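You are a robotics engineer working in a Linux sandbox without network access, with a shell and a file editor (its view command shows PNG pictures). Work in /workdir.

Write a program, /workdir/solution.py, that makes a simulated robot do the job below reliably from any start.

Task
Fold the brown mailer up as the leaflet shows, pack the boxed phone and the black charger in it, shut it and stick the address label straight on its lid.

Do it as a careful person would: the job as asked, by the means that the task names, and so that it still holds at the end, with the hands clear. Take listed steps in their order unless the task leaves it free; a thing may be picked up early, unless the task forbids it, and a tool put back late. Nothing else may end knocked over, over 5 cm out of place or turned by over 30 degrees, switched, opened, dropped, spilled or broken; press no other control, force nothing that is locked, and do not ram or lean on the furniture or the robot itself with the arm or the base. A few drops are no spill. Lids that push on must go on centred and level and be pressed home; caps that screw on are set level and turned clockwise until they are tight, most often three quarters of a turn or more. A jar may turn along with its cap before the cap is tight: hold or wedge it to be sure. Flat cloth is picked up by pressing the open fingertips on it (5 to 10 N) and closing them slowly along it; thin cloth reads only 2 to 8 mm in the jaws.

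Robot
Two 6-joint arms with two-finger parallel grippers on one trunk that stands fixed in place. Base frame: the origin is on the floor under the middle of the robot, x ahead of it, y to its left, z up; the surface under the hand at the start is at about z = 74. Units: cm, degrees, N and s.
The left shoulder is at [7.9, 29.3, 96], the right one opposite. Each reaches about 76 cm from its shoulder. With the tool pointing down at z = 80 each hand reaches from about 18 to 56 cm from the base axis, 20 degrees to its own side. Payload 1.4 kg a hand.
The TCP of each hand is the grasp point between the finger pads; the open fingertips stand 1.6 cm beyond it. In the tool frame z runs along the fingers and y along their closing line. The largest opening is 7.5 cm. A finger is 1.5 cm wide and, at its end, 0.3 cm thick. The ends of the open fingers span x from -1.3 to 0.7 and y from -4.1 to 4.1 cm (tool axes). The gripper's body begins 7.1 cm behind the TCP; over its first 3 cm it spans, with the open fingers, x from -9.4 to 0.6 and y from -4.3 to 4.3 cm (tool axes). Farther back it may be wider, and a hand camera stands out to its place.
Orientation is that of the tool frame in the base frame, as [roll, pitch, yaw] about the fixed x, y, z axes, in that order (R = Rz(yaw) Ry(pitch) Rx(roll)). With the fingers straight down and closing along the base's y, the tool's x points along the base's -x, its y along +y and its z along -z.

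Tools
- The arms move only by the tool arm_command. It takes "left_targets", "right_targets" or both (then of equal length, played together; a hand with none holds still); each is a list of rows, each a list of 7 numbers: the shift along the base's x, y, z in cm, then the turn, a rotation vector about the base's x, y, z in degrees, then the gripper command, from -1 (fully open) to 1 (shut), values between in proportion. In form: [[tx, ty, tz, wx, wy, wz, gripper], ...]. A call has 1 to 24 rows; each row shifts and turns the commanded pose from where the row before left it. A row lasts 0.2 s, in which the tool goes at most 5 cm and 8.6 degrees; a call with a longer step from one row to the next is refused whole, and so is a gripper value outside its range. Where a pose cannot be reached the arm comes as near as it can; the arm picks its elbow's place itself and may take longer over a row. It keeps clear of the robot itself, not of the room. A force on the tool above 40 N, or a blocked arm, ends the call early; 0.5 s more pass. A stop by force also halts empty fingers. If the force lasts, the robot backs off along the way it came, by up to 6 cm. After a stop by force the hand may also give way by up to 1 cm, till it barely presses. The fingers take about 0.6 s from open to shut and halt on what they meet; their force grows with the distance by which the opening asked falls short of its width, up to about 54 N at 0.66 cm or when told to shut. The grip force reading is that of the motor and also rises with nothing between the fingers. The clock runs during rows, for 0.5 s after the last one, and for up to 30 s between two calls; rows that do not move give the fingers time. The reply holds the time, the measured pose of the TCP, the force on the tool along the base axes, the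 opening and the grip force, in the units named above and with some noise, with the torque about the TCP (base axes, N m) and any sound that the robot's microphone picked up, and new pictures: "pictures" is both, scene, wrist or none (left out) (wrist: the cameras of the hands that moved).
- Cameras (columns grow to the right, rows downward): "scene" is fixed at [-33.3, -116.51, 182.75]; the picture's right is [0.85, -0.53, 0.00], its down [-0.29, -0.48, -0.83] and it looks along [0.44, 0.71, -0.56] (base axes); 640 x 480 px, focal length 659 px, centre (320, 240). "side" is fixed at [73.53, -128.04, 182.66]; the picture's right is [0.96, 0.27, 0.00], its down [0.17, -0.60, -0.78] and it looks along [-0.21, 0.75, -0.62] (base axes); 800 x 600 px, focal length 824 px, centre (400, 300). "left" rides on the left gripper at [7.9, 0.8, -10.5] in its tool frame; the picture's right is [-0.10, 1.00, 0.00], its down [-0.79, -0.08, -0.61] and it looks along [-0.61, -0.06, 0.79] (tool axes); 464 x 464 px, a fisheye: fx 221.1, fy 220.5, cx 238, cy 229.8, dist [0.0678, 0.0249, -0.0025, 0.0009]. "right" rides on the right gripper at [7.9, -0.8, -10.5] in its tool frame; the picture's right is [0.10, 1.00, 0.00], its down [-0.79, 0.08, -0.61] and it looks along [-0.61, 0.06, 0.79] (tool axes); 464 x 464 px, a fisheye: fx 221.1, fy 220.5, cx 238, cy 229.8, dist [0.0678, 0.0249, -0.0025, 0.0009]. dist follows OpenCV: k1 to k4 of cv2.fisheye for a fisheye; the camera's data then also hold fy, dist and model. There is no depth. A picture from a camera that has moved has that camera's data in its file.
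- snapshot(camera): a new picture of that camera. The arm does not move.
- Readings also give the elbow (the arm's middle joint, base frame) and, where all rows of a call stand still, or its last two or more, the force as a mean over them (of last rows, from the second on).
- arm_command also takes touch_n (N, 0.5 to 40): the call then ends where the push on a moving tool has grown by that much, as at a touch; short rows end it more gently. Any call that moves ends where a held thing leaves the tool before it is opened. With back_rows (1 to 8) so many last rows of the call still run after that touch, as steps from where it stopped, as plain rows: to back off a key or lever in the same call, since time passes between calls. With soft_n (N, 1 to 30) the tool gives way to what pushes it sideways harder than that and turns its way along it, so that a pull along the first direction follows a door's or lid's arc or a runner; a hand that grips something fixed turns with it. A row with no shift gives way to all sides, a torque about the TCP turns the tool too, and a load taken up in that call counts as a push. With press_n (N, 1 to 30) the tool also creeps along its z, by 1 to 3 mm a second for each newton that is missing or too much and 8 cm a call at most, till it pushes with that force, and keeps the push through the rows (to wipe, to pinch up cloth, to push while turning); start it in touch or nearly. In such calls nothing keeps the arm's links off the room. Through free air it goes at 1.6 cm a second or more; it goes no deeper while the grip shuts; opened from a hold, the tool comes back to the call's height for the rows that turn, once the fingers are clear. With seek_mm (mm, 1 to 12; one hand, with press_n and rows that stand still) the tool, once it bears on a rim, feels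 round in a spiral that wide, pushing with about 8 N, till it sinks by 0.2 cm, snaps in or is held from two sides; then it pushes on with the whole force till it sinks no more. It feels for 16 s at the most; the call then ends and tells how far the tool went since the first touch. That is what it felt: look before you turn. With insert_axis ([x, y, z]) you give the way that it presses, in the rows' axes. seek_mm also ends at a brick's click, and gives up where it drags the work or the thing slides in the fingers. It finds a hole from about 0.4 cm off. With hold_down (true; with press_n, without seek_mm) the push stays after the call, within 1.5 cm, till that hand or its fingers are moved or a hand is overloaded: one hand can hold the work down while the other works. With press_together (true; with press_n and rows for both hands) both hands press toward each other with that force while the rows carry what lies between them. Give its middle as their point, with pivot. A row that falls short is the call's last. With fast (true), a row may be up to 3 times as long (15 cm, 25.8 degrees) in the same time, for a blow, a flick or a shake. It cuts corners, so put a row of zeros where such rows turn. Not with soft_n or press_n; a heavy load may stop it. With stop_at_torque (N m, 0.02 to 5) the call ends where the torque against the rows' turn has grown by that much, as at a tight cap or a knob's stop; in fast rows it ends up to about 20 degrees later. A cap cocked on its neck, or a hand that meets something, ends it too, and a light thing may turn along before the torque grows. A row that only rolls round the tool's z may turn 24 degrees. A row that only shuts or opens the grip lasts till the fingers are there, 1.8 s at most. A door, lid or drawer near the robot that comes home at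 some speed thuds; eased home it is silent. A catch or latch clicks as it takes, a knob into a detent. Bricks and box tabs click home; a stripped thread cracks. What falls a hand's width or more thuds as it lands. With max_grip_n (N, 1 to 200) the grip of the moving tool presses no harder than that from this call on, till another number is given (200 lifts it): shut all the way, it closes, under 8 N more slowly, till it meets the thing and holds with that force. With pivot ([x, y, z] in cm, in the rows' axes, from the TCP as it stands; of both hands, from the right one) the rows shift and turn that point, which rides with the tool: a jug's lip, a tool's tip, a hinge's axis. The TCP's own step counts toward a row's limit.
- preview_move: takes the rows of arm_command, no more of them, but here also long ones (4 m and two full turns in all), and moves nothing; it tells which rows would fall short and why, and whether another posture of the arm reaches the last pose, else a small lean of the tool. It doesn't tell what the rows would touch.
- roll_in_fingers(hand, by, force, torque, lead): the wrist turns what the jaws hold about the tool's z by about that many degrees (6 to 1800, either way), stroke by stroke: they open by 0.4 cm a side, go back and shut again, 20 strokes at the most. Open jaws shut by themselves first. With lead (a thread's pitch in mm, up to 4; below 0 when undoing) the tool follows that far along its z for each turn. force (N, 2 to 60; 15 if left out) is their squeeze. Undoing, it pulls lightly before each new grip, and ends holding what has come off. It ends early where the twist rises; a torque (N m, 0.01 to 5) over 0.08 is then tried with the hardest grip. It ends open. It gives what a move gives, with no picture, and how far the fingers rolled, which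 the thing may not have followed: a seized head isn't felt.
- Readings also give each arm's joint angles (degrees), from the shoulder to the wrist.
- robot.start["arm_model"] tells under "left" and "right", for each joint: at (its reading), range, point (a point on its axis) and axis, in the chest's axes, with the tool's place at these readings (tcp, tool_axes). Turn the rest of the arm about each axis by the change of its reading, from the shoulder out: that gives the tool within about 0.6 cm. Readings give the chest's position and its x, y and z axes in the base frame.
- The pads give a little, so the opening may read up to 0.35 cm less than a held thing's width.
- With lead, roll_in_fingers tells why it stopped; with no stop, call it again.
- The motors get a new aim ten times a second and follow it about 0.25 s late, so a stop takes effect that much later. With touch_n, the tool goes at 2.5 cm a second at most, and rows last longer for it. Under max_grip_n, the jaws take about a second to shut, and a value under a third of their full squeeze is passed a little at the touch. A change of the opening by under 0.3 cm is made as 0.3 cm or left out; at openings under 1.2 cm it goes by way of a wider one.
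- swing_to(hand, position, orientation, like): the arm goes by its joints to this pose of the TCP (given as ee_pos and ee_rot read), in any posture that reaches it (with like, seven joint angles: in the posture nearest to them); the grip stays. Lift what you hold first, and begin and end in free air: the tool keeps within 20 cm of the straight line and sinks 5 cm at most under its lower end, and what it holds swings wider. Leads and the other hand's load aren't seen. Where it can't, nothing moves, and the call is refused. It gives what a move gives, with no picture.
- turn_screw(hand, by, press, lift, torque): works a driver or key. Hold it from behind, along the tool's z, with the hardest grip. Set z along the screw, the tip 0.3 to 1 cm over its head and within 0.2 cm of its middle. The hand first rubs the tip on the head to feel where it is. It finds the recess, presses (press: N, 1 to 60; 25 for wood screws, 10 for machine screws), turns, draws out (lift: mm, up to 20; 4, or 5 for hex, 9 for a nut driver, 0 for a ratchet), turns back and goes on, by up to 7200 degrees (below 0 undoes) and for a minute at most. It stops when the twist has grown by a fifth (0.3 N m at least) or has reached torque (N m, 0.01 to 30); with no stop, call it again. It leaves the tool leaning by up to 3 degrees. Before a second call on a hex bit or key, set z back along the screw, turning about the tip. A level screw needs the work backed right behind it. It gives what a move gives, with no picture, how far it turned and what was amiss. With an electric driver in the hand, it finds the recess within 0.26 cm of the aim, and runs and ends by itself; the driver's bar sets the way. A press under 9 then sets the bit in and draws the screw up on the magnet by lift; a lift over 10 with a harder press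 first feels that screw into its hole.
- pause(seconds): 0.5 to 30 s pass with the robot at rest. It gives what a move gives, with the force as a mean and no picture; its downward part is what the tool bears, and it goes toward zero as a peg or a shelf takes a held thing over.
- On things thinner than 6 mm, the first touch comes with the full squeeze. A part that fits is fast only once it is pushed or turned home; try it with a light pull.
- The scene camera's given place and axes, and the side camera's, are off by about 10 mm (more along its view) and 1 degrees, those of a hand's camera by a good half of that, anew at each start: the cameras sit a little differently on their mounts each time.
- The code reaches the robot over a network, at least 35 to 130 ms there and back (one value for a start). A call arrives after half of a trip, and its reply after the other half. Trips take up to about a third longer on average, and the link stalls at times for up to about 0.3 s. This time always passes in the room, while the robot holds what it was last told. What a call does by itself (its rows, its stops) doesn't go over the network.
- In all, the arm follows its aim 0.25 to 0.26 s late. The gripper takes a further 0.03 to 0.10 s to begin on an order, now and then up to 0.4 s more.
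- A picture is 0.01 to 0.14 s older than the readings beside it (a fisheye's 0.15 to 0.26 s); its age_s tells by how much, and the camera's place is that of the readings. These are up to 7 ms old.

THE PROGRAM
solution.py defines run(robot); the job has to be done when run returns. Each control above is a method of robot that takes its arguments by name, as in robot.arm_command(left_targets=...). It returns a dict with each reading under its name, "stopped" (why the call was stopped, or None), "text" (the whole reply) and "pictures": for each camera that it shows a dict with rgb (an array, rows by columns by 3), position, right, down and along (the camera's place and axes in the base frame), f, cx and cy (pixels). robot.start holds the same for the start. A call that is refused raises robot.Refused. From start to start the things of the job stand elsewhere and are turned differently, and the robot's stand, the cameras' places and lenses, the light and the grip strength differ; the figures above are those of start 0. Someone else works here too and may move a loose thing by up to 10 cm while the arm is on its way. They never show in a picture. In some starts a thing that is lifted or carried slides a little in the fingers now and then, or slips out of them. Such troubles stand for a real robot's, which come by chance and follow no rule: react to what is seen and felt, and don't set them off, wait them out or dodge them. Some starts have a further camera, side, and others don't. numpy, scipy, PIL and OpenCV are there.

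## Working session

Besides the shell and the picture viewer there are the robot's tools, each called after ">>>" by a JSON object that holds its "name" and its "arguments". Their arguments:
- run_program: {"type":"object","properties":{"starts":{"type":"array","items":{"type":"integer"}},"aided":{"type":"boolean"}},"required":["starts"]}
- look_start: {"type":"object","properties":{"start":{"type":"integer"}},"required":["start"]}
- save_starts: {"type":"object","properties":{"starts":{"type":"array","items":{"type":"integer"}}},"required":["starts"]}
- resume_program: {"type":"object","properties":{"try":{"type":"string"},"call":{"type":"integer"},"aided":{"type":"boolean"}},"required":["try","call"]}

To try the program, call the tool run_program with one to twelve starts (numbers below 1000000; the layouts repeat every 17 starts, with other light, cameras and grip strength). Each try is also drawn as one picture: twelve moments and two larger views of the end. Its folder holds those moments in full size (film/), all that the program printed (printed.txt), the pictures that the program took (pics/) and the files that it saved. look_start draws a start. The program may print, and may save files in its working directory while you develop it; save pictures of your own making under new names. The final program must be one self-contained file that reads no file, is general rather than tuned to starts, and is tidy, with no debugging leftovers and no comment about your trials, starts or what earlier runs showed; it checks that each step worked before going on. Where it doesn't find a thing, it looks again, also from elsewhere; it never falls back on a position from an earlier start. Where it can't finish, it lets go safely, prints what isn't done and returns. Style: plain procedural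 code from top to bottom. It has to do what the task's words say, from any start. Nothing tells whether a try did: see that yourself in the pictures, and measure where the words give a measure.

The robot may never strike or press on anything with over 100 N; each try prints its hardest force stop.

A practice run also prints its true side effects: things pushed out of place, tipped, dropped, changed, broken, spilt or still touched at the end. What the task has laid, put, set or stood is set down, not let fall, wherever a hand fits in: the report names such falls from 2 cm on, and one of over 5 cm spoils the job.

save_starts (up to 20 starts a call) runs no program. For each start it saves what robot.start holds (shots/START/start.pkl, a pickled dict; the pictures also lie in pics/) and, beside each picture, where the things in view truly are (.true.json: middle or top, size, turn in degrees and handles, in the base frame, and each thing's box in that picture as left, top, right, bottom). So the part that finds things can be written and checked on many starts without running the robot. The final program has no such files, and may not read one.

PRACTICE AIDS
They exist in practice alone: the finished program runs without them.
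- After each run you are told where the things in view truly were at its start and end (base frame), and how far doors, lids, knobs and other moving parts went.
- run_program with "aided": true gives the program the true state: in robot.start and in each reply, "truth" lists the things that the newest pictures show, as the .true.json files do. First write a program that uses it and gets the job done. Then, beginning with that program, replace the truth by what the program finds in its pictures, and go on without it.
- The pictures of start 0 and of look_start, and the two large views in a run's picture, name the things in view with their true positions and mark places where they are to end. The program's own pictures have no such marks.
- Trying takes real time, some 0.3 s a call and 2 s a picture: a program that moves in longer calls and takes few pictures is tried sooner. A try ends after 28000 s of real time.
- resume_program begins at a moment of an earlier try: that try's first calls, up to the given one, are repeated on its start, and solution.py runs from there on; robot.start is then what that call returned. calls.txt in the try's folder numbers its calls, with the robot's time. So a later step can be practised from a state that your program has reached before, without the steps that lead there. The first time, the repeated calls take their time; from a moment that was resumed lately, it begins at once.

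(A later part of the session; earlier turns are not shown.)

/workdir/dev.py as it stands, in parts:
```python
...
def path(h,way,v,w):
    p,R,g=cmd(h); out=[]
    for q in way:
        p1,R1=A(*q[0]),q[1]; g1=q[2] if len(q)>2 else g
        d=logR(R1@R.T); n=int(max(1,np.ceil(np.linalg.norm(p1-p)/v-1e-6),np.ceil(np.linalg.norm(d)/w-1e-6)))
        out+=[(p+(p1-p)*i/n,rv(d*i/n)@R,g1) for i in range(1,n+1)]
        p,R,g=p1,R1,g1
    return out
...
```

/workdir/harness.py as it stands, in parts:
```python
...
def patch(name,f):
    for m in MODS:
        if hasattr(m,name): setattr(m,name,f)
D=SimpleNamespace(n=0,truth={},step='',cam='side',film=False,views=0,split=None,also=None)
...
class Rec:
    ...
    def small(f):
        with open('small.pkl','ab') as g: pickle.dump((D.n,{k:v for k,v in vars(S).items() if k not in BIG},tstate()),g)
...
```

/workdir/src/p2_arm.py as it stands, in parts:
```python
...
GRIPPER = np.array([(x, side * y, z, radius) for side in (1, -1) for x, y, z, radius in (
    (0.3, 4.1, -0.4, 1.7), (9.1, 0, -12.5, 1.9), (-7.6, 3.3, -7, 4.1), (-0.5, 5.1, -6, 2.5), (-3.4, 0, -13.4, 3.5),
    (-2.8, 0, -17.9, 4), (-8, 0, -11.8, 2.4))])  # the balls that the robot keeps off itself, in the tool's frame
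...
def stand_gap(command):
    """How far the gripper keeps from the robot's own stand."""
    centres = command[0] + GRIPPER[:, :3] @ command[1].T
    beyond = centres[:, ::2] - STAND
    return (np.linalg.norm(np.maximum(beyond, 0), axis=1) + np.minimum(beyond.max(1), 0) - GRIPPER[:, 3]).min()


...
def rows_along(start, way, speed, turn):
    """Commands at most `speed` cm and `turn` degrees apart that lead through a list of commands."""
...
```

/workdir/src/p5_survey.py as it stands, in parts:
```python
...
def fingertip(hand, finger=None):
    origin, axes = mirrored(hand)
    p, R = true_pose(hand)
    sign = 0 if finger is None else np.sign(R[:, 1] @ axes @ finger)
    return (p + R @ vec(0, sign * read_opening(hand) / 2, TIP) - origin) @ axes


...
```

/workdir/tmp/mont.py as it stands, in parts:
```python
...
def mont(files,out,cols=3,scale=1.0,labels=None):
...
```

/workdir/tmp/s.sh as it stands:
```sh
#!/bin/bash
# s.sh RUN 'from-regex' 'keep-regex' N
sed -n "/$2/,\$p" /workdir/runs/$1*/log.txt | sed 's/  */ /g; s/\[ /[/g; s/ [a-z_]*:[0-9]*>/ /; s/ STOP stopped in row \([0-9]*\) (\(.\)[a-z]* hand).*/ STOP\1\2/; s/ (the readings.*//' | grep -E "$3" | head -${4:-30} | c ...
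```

View /workdir/tmp/a.png

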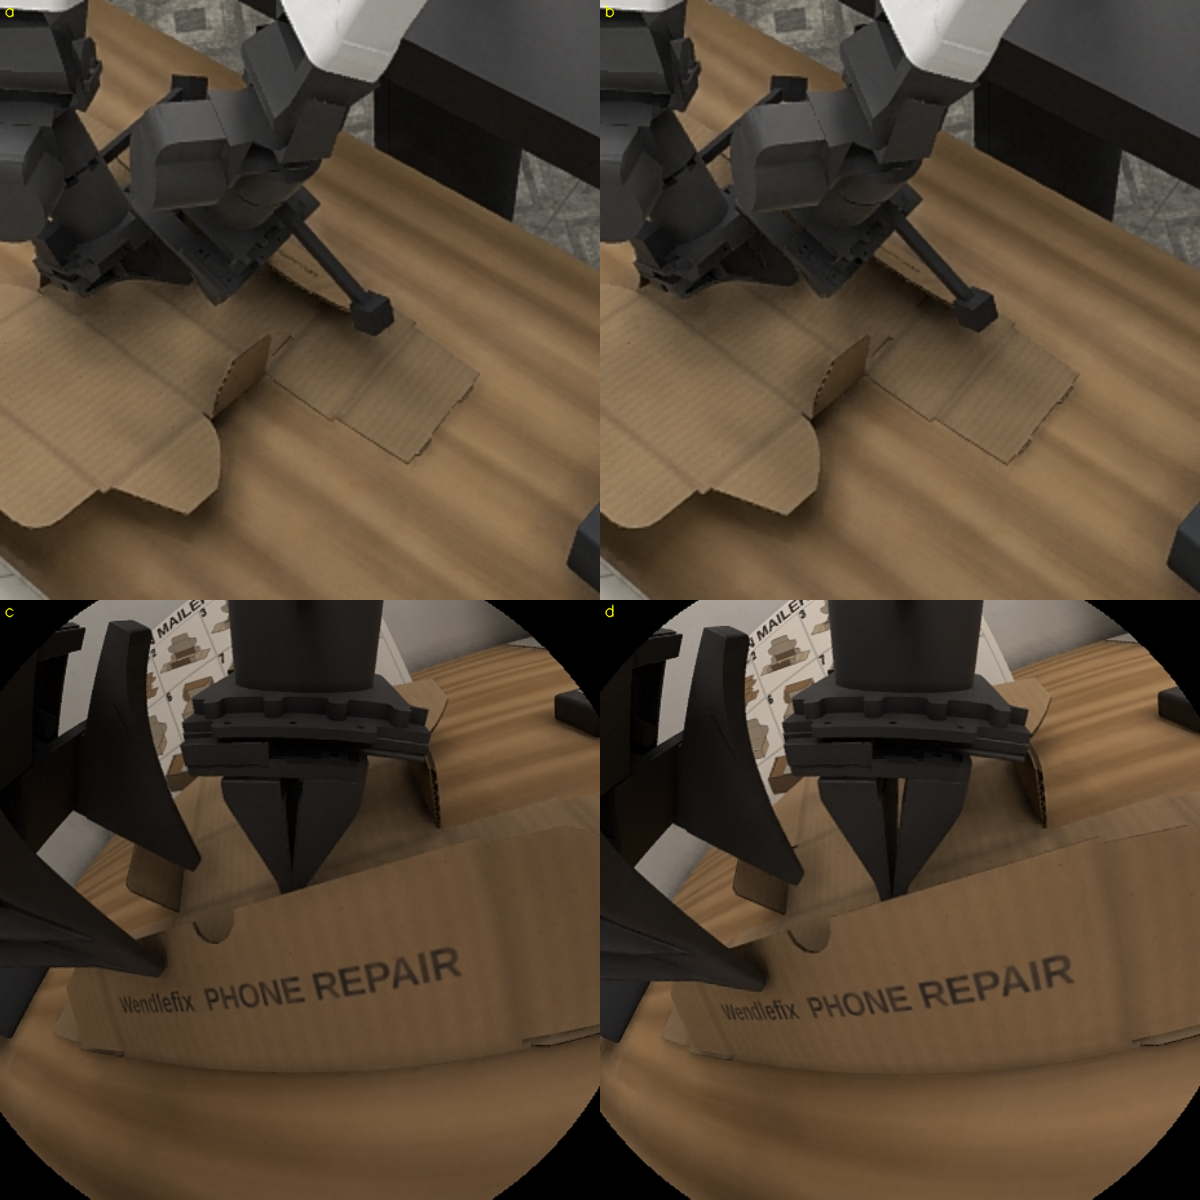

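```bash
cd /workdir && cat > tmp/c2.py <<'E'
import sys,pickle,glob,re; sys.path.insert(0,'/workdir/src')
from p7_fold import *
def load(p):
    f=open(p,'rb'); L=[]
    try:
        while 1: L.append(pickle.load(f))
    except EOFError: return L
def gap(a,b):
    A,B=(c[0]+GRIPPER[:,:3]@c[1].T for c in(a,b)); d=np.linalg.norm(A[:,None]-B[None],axis=2)-GRIPPER[:,3][:,None]-GRIPPER[:,3][None]
    i=np.unravel_index(d.argmin(),d.shape); return d.min(),i[0]%7,i[1]%7
for d in sorted(glob.glob('/workdir/runs/112*')):
    log=open(d+'/log.txt').read(); sm={n+1:s for n,s,_ in load(d+'/small.pkl')}; rows=dict(load(d+'/rows.pkl')); out=[]
    for m in re.finditer(r'#(\d+) fold_front_wall:160>push_front_wall:(119|121)(.*)',log):
        n=int(m[1]); l=sm[n]['command']['left']; r=sm[n]['command']['right']
        for x in rows[n]['left_targets']: l=(l[0]+x[:3],rot(x[3:6])@l[1],0)
        g=gap(l,r); 
        if g[0]<3.5: out.append(f"{g[0]:.1f}({g[1]}{g[2]})"+('STOP ' if 'STOP' in m[3] else '')+('SHORT' if 'SHORT' in m[3] else ''))
    print(d[-3:],' '.join(out[:14]))
E
python tmp/c2.py; grep -n "stopped\|out of reach" runs/116*/calls.txt | head; grep -v '^$' dry.py | sed -n 1,60p | cut -c1-200
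```

```text
102 3.3(03) 3.0(03) 2.7(03) 2.7(03) 2.8(22)STOP  3.4(25) 3.3(25) 3.2(25) 3.1(03) 3.1(03) 2.9(22) 2.4(22) 1.8(22) 1.3(22)
103 3.2(03) 2.5(03) 2.1(03) 2.0(03)STOP  3.4(03) 2.7(03) 2.1(03) 1.9(03) 1.9(03) 2.1(03) 2.5(03) 2.0(23) 1.7(23) 1.5(23)
104 2.7(03) 2.8(03) 3.1(03) 3.3(03) 3.4(03) 3.3(25) 2.8(03) 2.5(03) 2.5(03) 2.5(02) 1.8(22)STOP  3.4(03) 2.9(25) 2.6(25)
105 3.3(25) 3.3(25) 3.2(23) 2.6(23) 2.0(23) 1.4(23) 1.2(23) 1.2(23) 1.2(23) 0.3(23)
106 2.8(03) 2.8(03) 3.0(03) 3.1(03) 2.9(03) 3.0(03) 2.1(03) 1.6(03) 1.3(03) 1.7(03) 1.9(23)STOP  2.5(03) 2.3(03) 2.3(03)
107 3.2(23) 2.7(23) 2.3(23) 2.0(23) 1.9(23) 1.9(23) 1.1(23)
108 3.0(03) 3.1(03) 3.2(03) 3.3(03) 3.1(03) 2.4(03) 2.0(03) 1.9(03) 2.2(03) 2.3(23) 1.5(23) 0.9(23) 0.3(23) -0.0(23)
109 2.9(03) 3.1(03) 3.4(03) 3.2(03) 2.7(03) 2.4(03) 2.2(03) 2.3(03) 2.5(03) 2.0(23) 1.5(23) 0.9(23) 0.4(23) 0.3(23)
111 3.1(03) 2.8(03) 2.6(03) 2.6(03) 2.8(03) 2.1(23) 1.5(23) 1.0(23) 0.6(23) 0.5(23) 0.4(23) 0.1(23)
112 3.2(03) 2.5(03) 1.9(03) 1.7(03) 1.8(03) 2.2(03) 2.3(23) 2.0(23) 2.0(23) 1.0(23)
116 
118 2.8(22) 2.0(22) 1.4(22)STOP 
# offline reach / hand-hand check: python dry.py FIRST LAST  x,y ...
import sys,os,pickle,traceback
sys.path[:0]=['/workdir']; os.makedirs('/tmp/dry',exist_ok=True); os.chdir('/tmp/dry')
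from harness import *
import p2_arm
from scipy.spatial.transform import Rotation as Rot
X=np.array([[0,.3,1,.7],[-1,.7,-2,1.3],[-3,1,-5,2],[7.9,0,-10.5,2.5],[-7.5,2.5,-8.5,2],[-1,2.5,-8.5,2],[-3,0,-13,3.5],[-3,0,-18,3.5],[-8,0,-12,2.5],[3,0,-13,1.5],[-3,0,-23,3.5]],float)
C=np.vstack([X[:,:3],X[:,:3]*[1,-1,1]]); RR=np.r_[X[:,3],X[:,3]]
def balls(p,R,w):
    c=C.copy(); c[:3,1]+=w/2; c[len(X):len(X)+3,1]-=w/2; return p+c@R.T
W={}
def warn(kind,val):
    fr=[x for x in traceback.extract_stack() if re.search('src/p[6-9]',x.filename) and x.name[0]!='<' and x.name not in('pose','carry_out')]
    k=(f'{fr[-1].name}:{fr[-1].lineno}',kind); W[k]=max(W.get(k,-99),round(float(val),1))
class Fake:
    Refused=Trouble
    def __init__(f):
        st=pickle.load(open('/workdir/shots/0/start.pkl','rb')); f.start=st
        f.st={h:[vec(35,17*SIDE[h],95),tool_axes(lean(),FRONT),0.] for h in HANDS}; f.q={}
    def reply(f):
        r={'time':0,'stopped':None,'text':'','heard':'click, click'}
        for h in HANDS:
            p,R,w=f.st[h]; r.update({h+'_ee_pos':p,h+'_ee_rot':Rot.from_matrix(R).as_euler('xyz',degrees=True),h+'_contact_force':[0,0,0],h+'_gripper_width':max(w,getattr(f,'held',0)),h+'_joint angles
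        return r
    def pause(f,**k): return f.reply()
    def arm_command(f,**k):
        for i in range(max(len(k.get(h+'_targets',[])) for h in HANDS)):
            for h in HANDS:
                if h+'_targets' in k or h not in f.q:
                    r=k.get(h+'_targets',[[0]*6+[1]]*24)[i]; p,R,g=f.st[h]; f.st[h]=[p+r[:3],rot(r[3:6])@R,(1-r[6])*3.75]
                    f.q[h],e,a=real_inverse(h,*f.st[h][:2],np.zeros(3))
                    if a>2 or e>.3: warn(h[0]+' rowreach',a+10*e)
                    lo=(balls(*f.st[h])[:,2]-RR)[np.arange(22)%11>2].min()-74
                    if lo<0: warn(h[0]+' low',-lo)
            d=(np.linalg.norm(balls(*f.st['left'])[:,None]-balls(*f.st['right'])[None],axis=-1)-RR[:,None]-RR).min()
            if d<.6: warn('hands',.6-d)
            for h in HANDS:
                P=forward(h,f.q[h])[2]; L=np.array([P[2]+(P[3]-P[2])*t for t in np.linspace(0,1,7)]+[P[4]]); g=OTHER[h]
                P=forward(g,f.q[g])[2]; B=np.vstack([balls(*f.st[g]),[P[2]+(P[3]-P[2])*t for t in np.linspace(0,1,7)],[P[4]]])
                e=(np.linalg.norm(L[:,None]-B[None],axis=-1)-4-np.r_[RR,[4]*8]).min()
                if e<3: warn('arms',3-e)
                P=forward(h,f.q[h])[2]; c=f.st[h][0]+GRIPPER[:,:3]@f.st[h][1].T; d=P[2]-P[1]; t=np.clip((c-P[1])@d/(d@d),0,1)
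                e=(np.linalg.norm(c-P[1]-t[:,None]*d,axis=1)-GRIPPER[:,3]-3.8).min()
                if e<1.5: warn(h[0]+' upperarm',1.5-e)
        return f.reply()
real_inverse=p2_arm.inverse; real_off=p2_arm.off_the_stand
def inv(h,*a):
    q,e,l=real_inverse(h,*a)
    if l>1: warn(h[0]+' lean',l)
    return q,e,l
def off(c):
    o=real_off(c)
    if apart(c,o)[1]>1: warn('stand',apart(c,o)[1])
    return o
patch('inverse',inv); patch('off_the_stand',off); patch('photograph',lambda h:None)
def loc(views,ms,unsure):
    m=ms[0]
    m.match=1
    if 'base' in unsure and m.folds.get('back',0)<30: m.folds.update(base=17,back=0)
    return m
```

```bash
cd /workdir && cat > solution.py <<'E'
import sys; sys.path.insert(0,'/workdir')
import harness
from harness import *
real_go=go
def slow(hand,*way,**k):
    u,_,z=fingertip('left',FRONT)
    if hand=='left' and u>-2.1 and z<4.3 and len(way)==1:
        D.film=True
        try:
            for r in rows_along(S.command[hand],list(way),0.25,2): real_go(hand,r)
        except Trouble: log(S.reading['text'][:1500]); raise
        return
    real_go(hand,*way,**k)
def run(robot):
    patch('go',slow)
    harness.run(robot, until=7, resume='112_start102')
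E
```

```text
(no output)
```

>>> {"name": "resume_program", "arguments": {"try": "112_start102", "call": 151, "aided": true}}

```text
start 102: the program ran to its end; ended at 247 s after 16 calls; force stops 1, the hardest at 40 N; side effects: parcel is still touched; parcel front is still touched; picture: runs/117_start102/film.png
truly, at the start (base frame, cm): brown mailer middle [36.8, 4.6, 74.1], turned -67.0 degrees; boxed phone middle [41.8, -31.6, 74.8], turned -22.0 degrees; brown mailer inside top [37.1, 4.8, 74.3], turned -67.0 degrees; black charger middle [25.6, -16.5, 75.0], turned -101.0 degrees; address label middle [35.1, 44.9, 81.5], turned -98.0 degrees; brown mailer right front ear middle [33.5, -9.6, 74.1], turned to -0.0 degrees (shut 90.0, open 0.0); brown mailer left outer wall middle [31.7, 16.7, 74.1], turned to -0.0 degrees (shut 90.0, open 0.0); brown mailer right outer wall middle [41.8, -7.5, 74.1], turned to -0.0 degrees (shut 90.0, open 0.0); brown mailer left front ear middle [24.3, 12.3, 74.1], turned to -0.0 degrees (shut 90.0, open 0.0); brown mailer left wall top middle [30.3, 20.0, 74.1], turned to 0.0 degrees (shut 90.0, open 0.0); brown mailer right wall top middle [43.2, -10.8, 74.1], turned to 0.0 degrees (shut 90.0, open 0.0); brown mailer front wall middle [28.8, 1.3, 74.1], turned to 0.0 degrees (shut 90.0, open 0.0); brown mailer right inner wall middle [44.6, -14.0, 74.1], turned to 0.0 degrees (shut 90.0, open 0.0); brown mailer left inner wall middle [29.0, 23.3, 74.1], turned to 0.0 degrees (shut 90.0, open 0.0); brown mailer left back ear middle [40.0, 18.9, 74.1], turned to 0.0 degrees (shut 90.0, open 0.0); brown mailer back wall middle [44.8, 8.0, 74.1], turned to -0.0 degrees (shut 90.0, open 0.0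)
truly, at the end (base frame, cm): brown mailer middle [37.9, 0.7, 74.1], turned -93.0 degrees; boxed phone middle [41.8, -31.6, 74.8], turned -22.0 degrees; brown mailer inside top [38.3, 0.7, 74.3], turned -93.0 degrees; black charger middle [49.1, -24.5, 75.0], turned -178.0 degrees; address label middle [35.1, 44.9, 81.5], turned -98.0 degrees; brown mailer front wall middle [34.5, 0.9, 76.7], turned to 128.6 degrees (shut 90.0, open 0.0); brown mailer back wall middle [46.4, 0.3, 75.2], turned to 18.7 degrees (shut 90.0, open 0.0); brown mailer left front ear middle [35.0, 12.8, 76.6], turned to -0.7 degrees (shut 90.0, open 0.0); brown mailer left back ear middle [45.9, 9.8, 77.4], turned to 90.3 degrees (shut 90.0, open 0.0); brown mailer right back ear middle [45.0, -9.1, 77.4], turned to 90.2 degrees (shut 90.0, open 0.0); brown mailer left outer wall middle [38.5, 13.8, 74.2], turned to 0.1 degrees (shut 90.0, open 0.0); brown mailer right outer wall middle [37.3, -12.4, 74.2], turned to 0.2 degrees (shut 90.0, open 0.0); brown mailer right front ear middle [33.9, -11.0, 76.6], turned to -0.7 degrees (shut 90.0, open 0.0); brown mailer left wall top middle [38.7, 17.4, 74.2], turned to -0.0 degrees (shut 90.0, open 0.0); brown mailer lid middle [54.4, 0.0, 77.9], turned to -0.0 degrees (shut 90.0, open 0.0); brown mailer right wall top middle [37.1, -15.9, 74.2], turned to -0.0 degrees (shut 90.0, open 0.0)
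truly, parts that move: brown mailer right front ear turns from 90 (shut) to 0 (open) degrees: -0 at the start, -4.3 to -0 on the way, -0.7 at the end; brown mailer left outer wall turns from 90 (shut) to 0 (open) degrees: -0 at the start, -0 to 0.1 on the way, 0.1 at the end; brown mailer right outer wall turns from 90 (shut) to 0 (open) degrees: -0 at the start, -0 to 0.7 on the way, 0.2 at the end; brown mailer left front ear turns from 90 (shut) to 0 (open) degrees: -0 at the start, -4.3 to -0 on the way, -0.7 at the end; brown mailer left wall top turns from 90 (shut) to 0 (open) degrees: 0 at the start, 0 to 0 on the way, -0 at the end; brown mailer right wall top turns from 90 (shut) to 0 (open) degrees: 0 at the start, 0 to 0 on the way, -0 at the end; brown mailer front wall turns from 90 (shut) to 0 (open) degrees: 0 at the start, 0 to 137.1 on the way, 128.6 at the end; brown mailer right inner wall turns from 90 (shut) to 0 (open) degrees: 0 at the start, 0 to 0 on the way, 0 at the end
Trouble trying to fold the front wall: stopped in row 1 (right hand): the force on the tool passed its limit at 40 N (the readings are from after the stop); the commanded pose is now the measured one
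TROUBLE fold the front wall strict
end fold the front wall M(37.9,0.7,-3,t0) bw=19 fw=129 lbe=90 rbe=90
```

```bash
cd /workdir && sed 's/  */ /g; s/\[ /[/g; s/ [a-z_]*:[0-9]*>[a-z_]*:[0-9]*//; s/lbe=.. //; s/rbe=.. *//; s/ w0.00 g41//' runs/117*/log.txt | sed -n '13,60p' | cut -c1-400
```

```text
#163 L[0. 3.6 5.2] w6.67 g2 F[-7 1 1] 
#164 L[1. 3.6 4.4] w6.41 g2 F[-5 1 4] 
#165 L[1.4 3.6 3.9] w6.41 g2 F[-3 1 7] 
#166 L[0.5 3.4 4. ] w6.12 g0 F[-2 0 2] R[2.7 0.4 0.6] w0.00 g0 F[1 -1 0] STOP stopped in row 1 (right hand): the force on the tool passed its limit at 40 N (the reading M(37.9,0.7,-3,t0) bw=19 fw=129 
time: 246.5
left_ee_pos: [38.45, 4.92, 79.26]
left_ee_rot: [-180.0, 27.9, 89.0]
left_contact_force: [-1.6, 0.5, 2.4]
left_torque: [0.04, 0.16, 0.03]
left_gripper_width: 6.12
left_grip_force: 0.4
left_joint angles: [33.1, 33.3, 0.0, 106.8, 24.2, 66.6, -54.7]
left_elbow: [19.79, 20.99, 118.09]
right_ee_pos: [40.41, -0.21, 75.67]
right_ee_rot: [152.4, 3.4, 175.1]
right_contact_force: [1.3, -0.8, -0.2]
right_torque: [0.07, -0.02, -0.02]
right_gripper_width: 0.0
right_grip_force: 0.1
right_joint angles: [30.3, 47.4, 0.0, 96.5, 16.8, 69.6, 37.9]
right_elbow: [24.49, -19.21, 113.89]
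left joints allow a turn about the tool's z of: [60.0, -180.0]
chest position: [-0.03, 0.01, 96.01]
chest axes: [[1.0, 0.0, 0.0001], [0.0, 1.0, 0.0], [-0.0001, 0.0, 1.0]]
stops so far: 1, the hardest at 40 N
stopped in row 1 (right hand): the force on the tool passed its limit at 40 N (the readings are from after the stop); the commanded pose is now the measured one
Trouble trying to fold the front wall: stopped in row 1 (right hand): the force on the tool passed its limit at 40 N (the readings are from after the stop); the commanded pose is now the measured one
TROUBLE strict run:124|carry_out:75|attempt:66|<lambda>:83|<genexpr>:83
```

```bash
cd /workdir && bash tmp/s.sh 112_start108 '^== 5' '.' 100 220 | grep -B4 -A3 'STOP\|SHORT' | head -24; echo ---- 106; bash tmp/s.sh 112_start106 '^== 8' '.' 100 220 | sed -n '1,8p;17,28p'; echo ---- 116;  bash tmp/s.sh 112_start116 '^== 2' '.' 22 250
```

```text
 done cpu 1s M(32.3,-0.9,1,t0) bw=21 lbe=92 rbe=90
== 6 lift the front wall @124
#125 press:63 R[8.7 0.8 3.6] w0.00 g40 F[1 0 1] 
#126 press:64 R[8.6 0.6 0.4] w0.00 g40 F[-1 -2 5] 
#127 lift_front_wall:141 L[-9.3 4.4 10. ] w7.49 g0 F[-1 2 -1] STOP15l
Trouble trying to lift the front wall: stopped in row 15 (left hand): the arm was blocked (arm near the robot's body); the commanded pose is now the measured one
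#128 let_go:52 L[-9.3 4.4 10. ] w7.49 g0 F[-1 1 -1] 
#129 let_go:55 L[-9.7 7.5 17.7] w7.49 g0 F[0 -2 -1] 
---- 106
== 8 fold the left front ear @268
#269 press:63 R[-0.5 13. 3.4] w0.00 g42 F[0 0 1] 
#270 press:64 R[-0.7 13.2 0.3] w0.00 g41 F[-1 -1 14] 
#271 fold_front_ear:185 L[-5.6 9.3 4. ] w7.49 g1 F[-1 1 4] 
#272 fold_front_ear:187 L[-3.1 12.3 3.2] w3.06 g1 F[-4 2 1] 
#273 fold_front_ear:188 L[-3. 12.7 3.1] w0.22 g35 F[-2 1 1] 
#274 fold_front_ear:189 L[-2.6 6.3 3.4] w0.25 g28 F[2 -3 1] 
#275 fold_front_ear:190 L[-0.7 9.6 3.2] w0.22 g28 F[4 -3 1] 
 LOOK 32.8,-7.1,-1 z0.1 m0.70 2s tip=19 fw=82 lbe=90 lfe=83 rbe=91 rfe=-38 | T M(33.8,-7.2,-2,t20) bw=19 fw=81 lbe=90 lfe=84 rbe=90 rfe=-40
 done cpu 2s M(33.8,-7.2,-2,t20) bw=19 fw=81 lbe=90 lfe=84 rbe=90 rfe=-40
== 9 fold the right front ear @286
#287 press:63 L[-0. 12.7 3.1] w0.00 g42 F[1 1 1] 
#288 press:64 L[-0.5 12.9 0.3] w0.00 g42 F[0 1 14] 
#289 fold_front_ear:185 R[-6.2 9. 5.9] w7.49 g0 F[0 0 0] STOP11r
Trouble trying to fold the right front ear: stopped in row 11 (right hand): the force on the tool passed its limit at 40 N
#290 let_go:52 R[-6.2 9. 5.9] w7.49 g0 F[0 0 0] 
#291 let_go:55 R[-7.2 9.1 14.6] w7.49 g0 F[1 0 -2] 
#292 let_go:52 L[-0.2 12.7 0.6] w0.00 g42 F[0 1 1] 
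#293 let_go:55 L[-2.4 14.3 8.4] w0.00 g42 F[1 0 -1] 
#294 rise:43 L[-2.9 14.9 13.2] w0.00 g42 F[0 0 -2] R[-7.2 9. 14.5] w7.49 g0 F[1 0 0] 
---- 116
== 2 fold a back ear @89
#90 press:63 R[4.1 7.6 13.9] w0.00 g43 F[-1 -1 1] SHORT row 5 (row 5: the arm can't take that pose from this posture; short by 4.4 cm and 6.0 degrees) 
#91 press:63 R[7.7 6.2 4.3] w0.00 g44 F[-1 -1 1] SHORT row 3 (row 3: the arm is stretched; short by 0.8 cm and 0.0 degrees) 
#92 press:63 R[7.8 6.1 3.7] w0.00 g44 F[1 1 0] 
#93 press:64 R[7.8 6. 0.2] w0.00 g44 F[-2 -3 16] 
#94 <lambda>:28>fold_back_ear:18 L[8.2 13.5 4.2] w5.00 g0 F[0 0 1] 
#95 <lambda>:28>fold_back_ear:20 L[7.7 13.6 0.7] w5.00 g0 F[0 -1 4] 
#96 <lambda>:28>fold_back_ear:21 L[7.5 11.7 0.8] w5.07 g3 F[-4 7 3] 
#97 <lambda>:28>fold_back_ear:26 L[7.6 7.3 3.9] w5.00 g0 F[-2 0 0] 
#98 <lambda>:28>fold_back_ear:27 L[8.2 13.8 2.3] w5.00 g0 F[0 2 1] 
#99 <lambda>:28>fold_back_ear:32 L[7.4 3.8 1.3] w5.00 g0 F[-4 0 11] 
#100 <lambda>:28>fold_back_ear:33 L[7.7 9. 9. ] w5.00 g0 F[2 0 -1] 
#101 rise:43 L[7.6 9. 13.3] w5.00 g0 F[0 0 -1] R[7.5 6.1 1. ] w0.00 g44 F[0 1 -3] SHORT row 6 (row 6: the arm is stretched; short by 2.8 cm and 0.0 degrees) 
#102 rise:43 L[7.6 9. 13.3] w5.00 g0 F[0 0 -1] R[7.2 6.3 5.3] w0.00 g44 F[1 1 -1] SHORT row 1 (row 1: the arm is stretched; short by 1.3 cm and 0.0 degrees) 
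#103 rise:43 L[7.6 9. 13.3] w5.00 g0 F[0 0 -1] R[6.8 6.4 5.5] w0.00 g43 F[0 0 -1] SHORT row 1 (row 1: the arm is stretched; short by 3.6 cm and 0.0 degrees) 
#104 rise:43 L[7.6 9. 13.3] w5.00 g0 F[0 0 -1] R[6.8 6.3 7.4] w0.00 g44 F[1 0 0] SHORT row 1 (row 1: the arm is stretched; short by 3.8 cm and 0.0 degrees) 
Trouble trying to fold a back ear: the right hand did not get to its place
#105 press:63 R[6.6 6.4 8.7] w0.00 g43 F[0 -1 -2] SHORT row 1 (row 1: the arm is stretched; short by 2.3 cm and 0.0 degrees) 
#106 press:63 R[6.8 6.4 2.6] w0.00 g43 F[2 2 0] 
#107 press:64 R[7.8 5.9 0.2] w0.00 g43 F[-1 -2 15] 
#108 <lambda>:28>fold_back_ear:18 L[7.9 13.5 4.2] w5.00 g0 F[-1 0 1] 
#109 <lambda>:28>fold_back_ear:20 L[7.9 13.5 0.7] w5.00 g0 F[1 0 6] 
```

```bash
cd /workdir && bash tmp/s.sh 112_start108 '^== 6' '.' 100 200 | sed -n '6,12p'; bash tmp/s.sh 112_start108 '^== 6' 'STOP|SHORT|LOOK|==' 8 200; grep -h "NOTE mailer" runs/112*/log.txt | cut -c1-140; grep -c "near the robot" runs/112*/log.txt | grep -v ':0'; python - <<'E'
import pickle,numpy as np,sys
sys.path.insert(0,'/workdir/src')
from p7_fold import *
def load(p):
    f=open(p,'rb'); L=[]
    try:
        while 1: L.append(pickle.load(f))
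    except EOFError: return L
d='/workdir/runs/112_start108'
sm={n+1:s for n,s,_ in load(d+'/small.pkl')}; rows=dict(load(d+'/rows.pkl'))
l=sm[127]['command']['left']
for i,x in enumerate(rows[127]['left_targets']):
    l=(l[0]+x[:3],rot(x[3:6])@l[1],0); print(i+1,l[0].round(1),l[1][:,2].round(2),l[1][:,0].round(2),round(stand_gap(l),1))
E
```

```text
#128 let_go:52 L[-9.3 4.4 10. ] w7.49 g0 F[-1 1 -1] 
#129 let_go:55 L[-9.7 7.5 17.7] w7.49 g0 F[0 -2 -1] 
#130 let_go:52 R[8.8 0.5 0.6] w0.00 g40 F[0 -1 -1] 
#131 let_go:55 R[7.7 3.5 8.3] w0.00 g40 F[3 2 -1] 
#132 rise:43 L[-9.6 7.5 17.8] w7.49 g0 F[-2 1 1] R[7.2 3.7 13.4] w0.00 g40 F[1 1 -1] 
#133 look:65 L[-1.9 16.5 19.4] w0.00 g41 F[-2 1 0] R[-2.3 17. 18.7] w0.00 g40 F[0 1 1] 
 LOOK 31.4,-0.8,1 z0.0 m0.72 1s tip=20 lbe=91 rbe=91 | T M(32.7,-0.8,1,t20) bw=20 lbe=92 rbe=90
== 6 lift the front wall @124
#127 lift_front_wall:141 L[-9.3 4.4 10. ] w7.49 g0 F[-1 2 -1] STOP15l
 LOOK 31.4,-0.8,1 z0.0 m0.72 1s tip=20 lbe=91 rbe=91 | T M(32.7,-0.8,1,t20) bw=20 lbe=92 rbe=90
 LOOK 32.9,-0.7,-3 z0.1 m0.60 2s tip=13 fw=40 lbe=91 rbe=91 | T M(34.0,-0.7,-3,t14) bw=19 fw=39 lbe=92 rbe=90
== 7 fold the front wall @157
 LOOK 33.1,-0.7,-4 z0.1 m0.64 3s tip=12 fw=95 lbe=92 lfe=-39 rbe=90 rfe=-37 | T M(34.1,-0.7,-4,t13) bw=19 fw=93 lbe=92 lfe=-39 rbe=90 rfe=-39
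== 8 fold the left front ear @185
 LOOK 33.0,-0.6,-4 z0.1 m0.62 2s tip=12 fw=83 lbe=92 lfe=84 rbe=89 rfe=-38 | T M(34.1,-0.6,-4,t13) bw=19 fw=81 lbe=92 lfe=84 rbe=90 rfe=-39
   NOTE mailer [37.   4.6] 22 22 left place [37.  0.] [38.  0.] | T M(36.8,4.6,23,t0) 
   NOTE mailer [42.2 -0.7] -21 22 right place [38.  0.] [38.  0.] | T M(42.8,-1.6,-23,t0) 
   NOTE mailer [30.1  4.8] -2 21 right place [33. -6.] [38. -6.] | T M(29.8,4.7,-3,t0) 
   NOTE mailer [30.3  2.9] -11 22 right place [34.  0.] [38.  0.] | T M(29.4,2.7,-12,t0) 
   NOTE mailer [25.   9.8] -19 19 left place [32. -7.] [38.  0.] | T M(25.9,9.7,-20,t0) 
   NOTE mailer [24.9  9.8] -19 19 left place [32. -7.] [38.  0.] | T M(25.9,9.7,-20,t0) 
   NOTE mailer [28.7  0.5] 29 22 right place [34.  0.] [38.  0.] | T M(27.6,0.3,28,t0) 
   NOTE mailer [24.1 -1.7] 8 20 right place [31. -1.] [38. -1.] | T M(24.9,-1.6,8,t0) 
   NOTE mailer [27.8  7.6] 18 21 right place [31.  4.] [38.  0.] | T M(28.9,8.1,19,t0) 
   NOTE mailer [25.2  4. ] 4 20 right place [32.  3.] [38.  0.] | T M(25.6,4.2,5,t0) 
   NOTE mailer [ 27.7 -13.9] 6 15 right place [36.  0.] [38.  0.] | T M(28.7,-14.6,5,t0) 
   NOTE mailer [42.9 16.3] 24 22 left place [37.  0.] [38.  0.] | T M(43.2,16.4,24,t0) 
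   NOTE mailer [45.3  2.2] -34 22 right place [37.  0.] [38.  0.] | T M(44.3,3.3,-32,t0) 
runs/112_start108/log.txt:2
1 [29.1 14.3 94.4] [ 0.18 -0.16 -0.97] [-0.98  0.05 -0.19] 14.4
2 [28.5 13.2 94. ] [ 0.2  -0.19 -0.96] [-0.96  0.18 -0.23] 13.3
3 [27.8 12.1 93.6] [ 0.21 -0.22 -0.95] [-0.92  0.29 -0.27] 12.2
4 [27.2 11.1 93.2] [ 0.22 -0.26 -0.94] [-0.86  0.4  -0.31] 11.0
5 [26.6 10.  92.7] [ 0.22 -0.29 -0.93] [-0.79  0.51 -0.35] 9.9
6 [26.   8.9 92.3] [ 0.22 -0.33 -0.92] [-0.7   0.6  -0.38] 8.8
7 [25.3  7.9 91.9] [ 0.21 -0.36 -0.91] [-0.61  0.68 -0.41] 7.7
8 [24.7  6.8 91.5] [ 0.2  -0.39 -0.9 ] [-0.5   0.75 -0.44] 6.7
9 [24.1  5.7 91.1] [ 0.19 -0.42 -0.89] [-0.38  0.8  -0.46] 5.7
10 [23.5  4.6 90.7] [ 0.17 -0.45 -0.88] [-0.26  0.84 -0.48] 4.7
11 [22.9  3.6 90.2] [ 0.14 -0.48 -0.87] [-0.13  0.86 -0.49] 3.8
12 [22.2  2.5 89.8] [ 0.12 -0.5  -0.86] [ 0.    0.87 -0.5 ] 3.0
13 [22.2  2.5 85.3] [ 0.12 -0.5  -0.86] [ 0.    0.87 -0.5 ] 1.3
14 [22.6  2.5 80.8] [-0.01 -0.5  -0.87] [-0.07  0.87 -0.5 ] 0.1
15 [22.6  2.5 80.8] [-0.09 -0.5  -0.86] [-0.12  0.87 -0.49] 0.7
16 [22.6  2.5 80.8] [-0.09 -0.5  -0.86] [-0.12  0.87 -0.49] 0.7
```

```bash
cd /workdir && python - <<'E'
import json,glob
names=set()
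for f in glob.glob('shots/*/pics/*.true.json'):
    d=json.load(open(f)); d=d if isinstance(d,list) else d.get('things',d)
    for t in d: names.add(t['name'])
print(names)
import cv2,sys
sys.path.insert(0,'tmp'); from mont import mont
mont([cv2.imread(f'shots/{n}/pics/'+[x for x in __import__('os').listdir(f'shots/{n}/pics') if x.endswith('side.png')][0]) for n in (4,6)],'tmp/a.png',2,1,['4','6'])
E
```

```text
{'brown mailer right back ear', 'brown mailer lid', 'brown mailer left back ear', 'front cover', 'brown mailer left inner wall', 'brown mailer right outer wall', 'key mat', 'boxed phone', 'label feeder', 'brown mailer left wall top', 'new display', 'brown mailer', 'address label', 'brown mailer front wall', 'brown mailer right lid wing', 'brown mailer right inner wall', 'phone body', 'brown mailer right wall top', 'inner frame', 'brown mailer back wall', 'brown mailer right front ear', 'brown mailer inside', 'brown mailer left front ear', 'black charger', 'brown mailer left lid wing', 'brown mailer left outer wall'}
```

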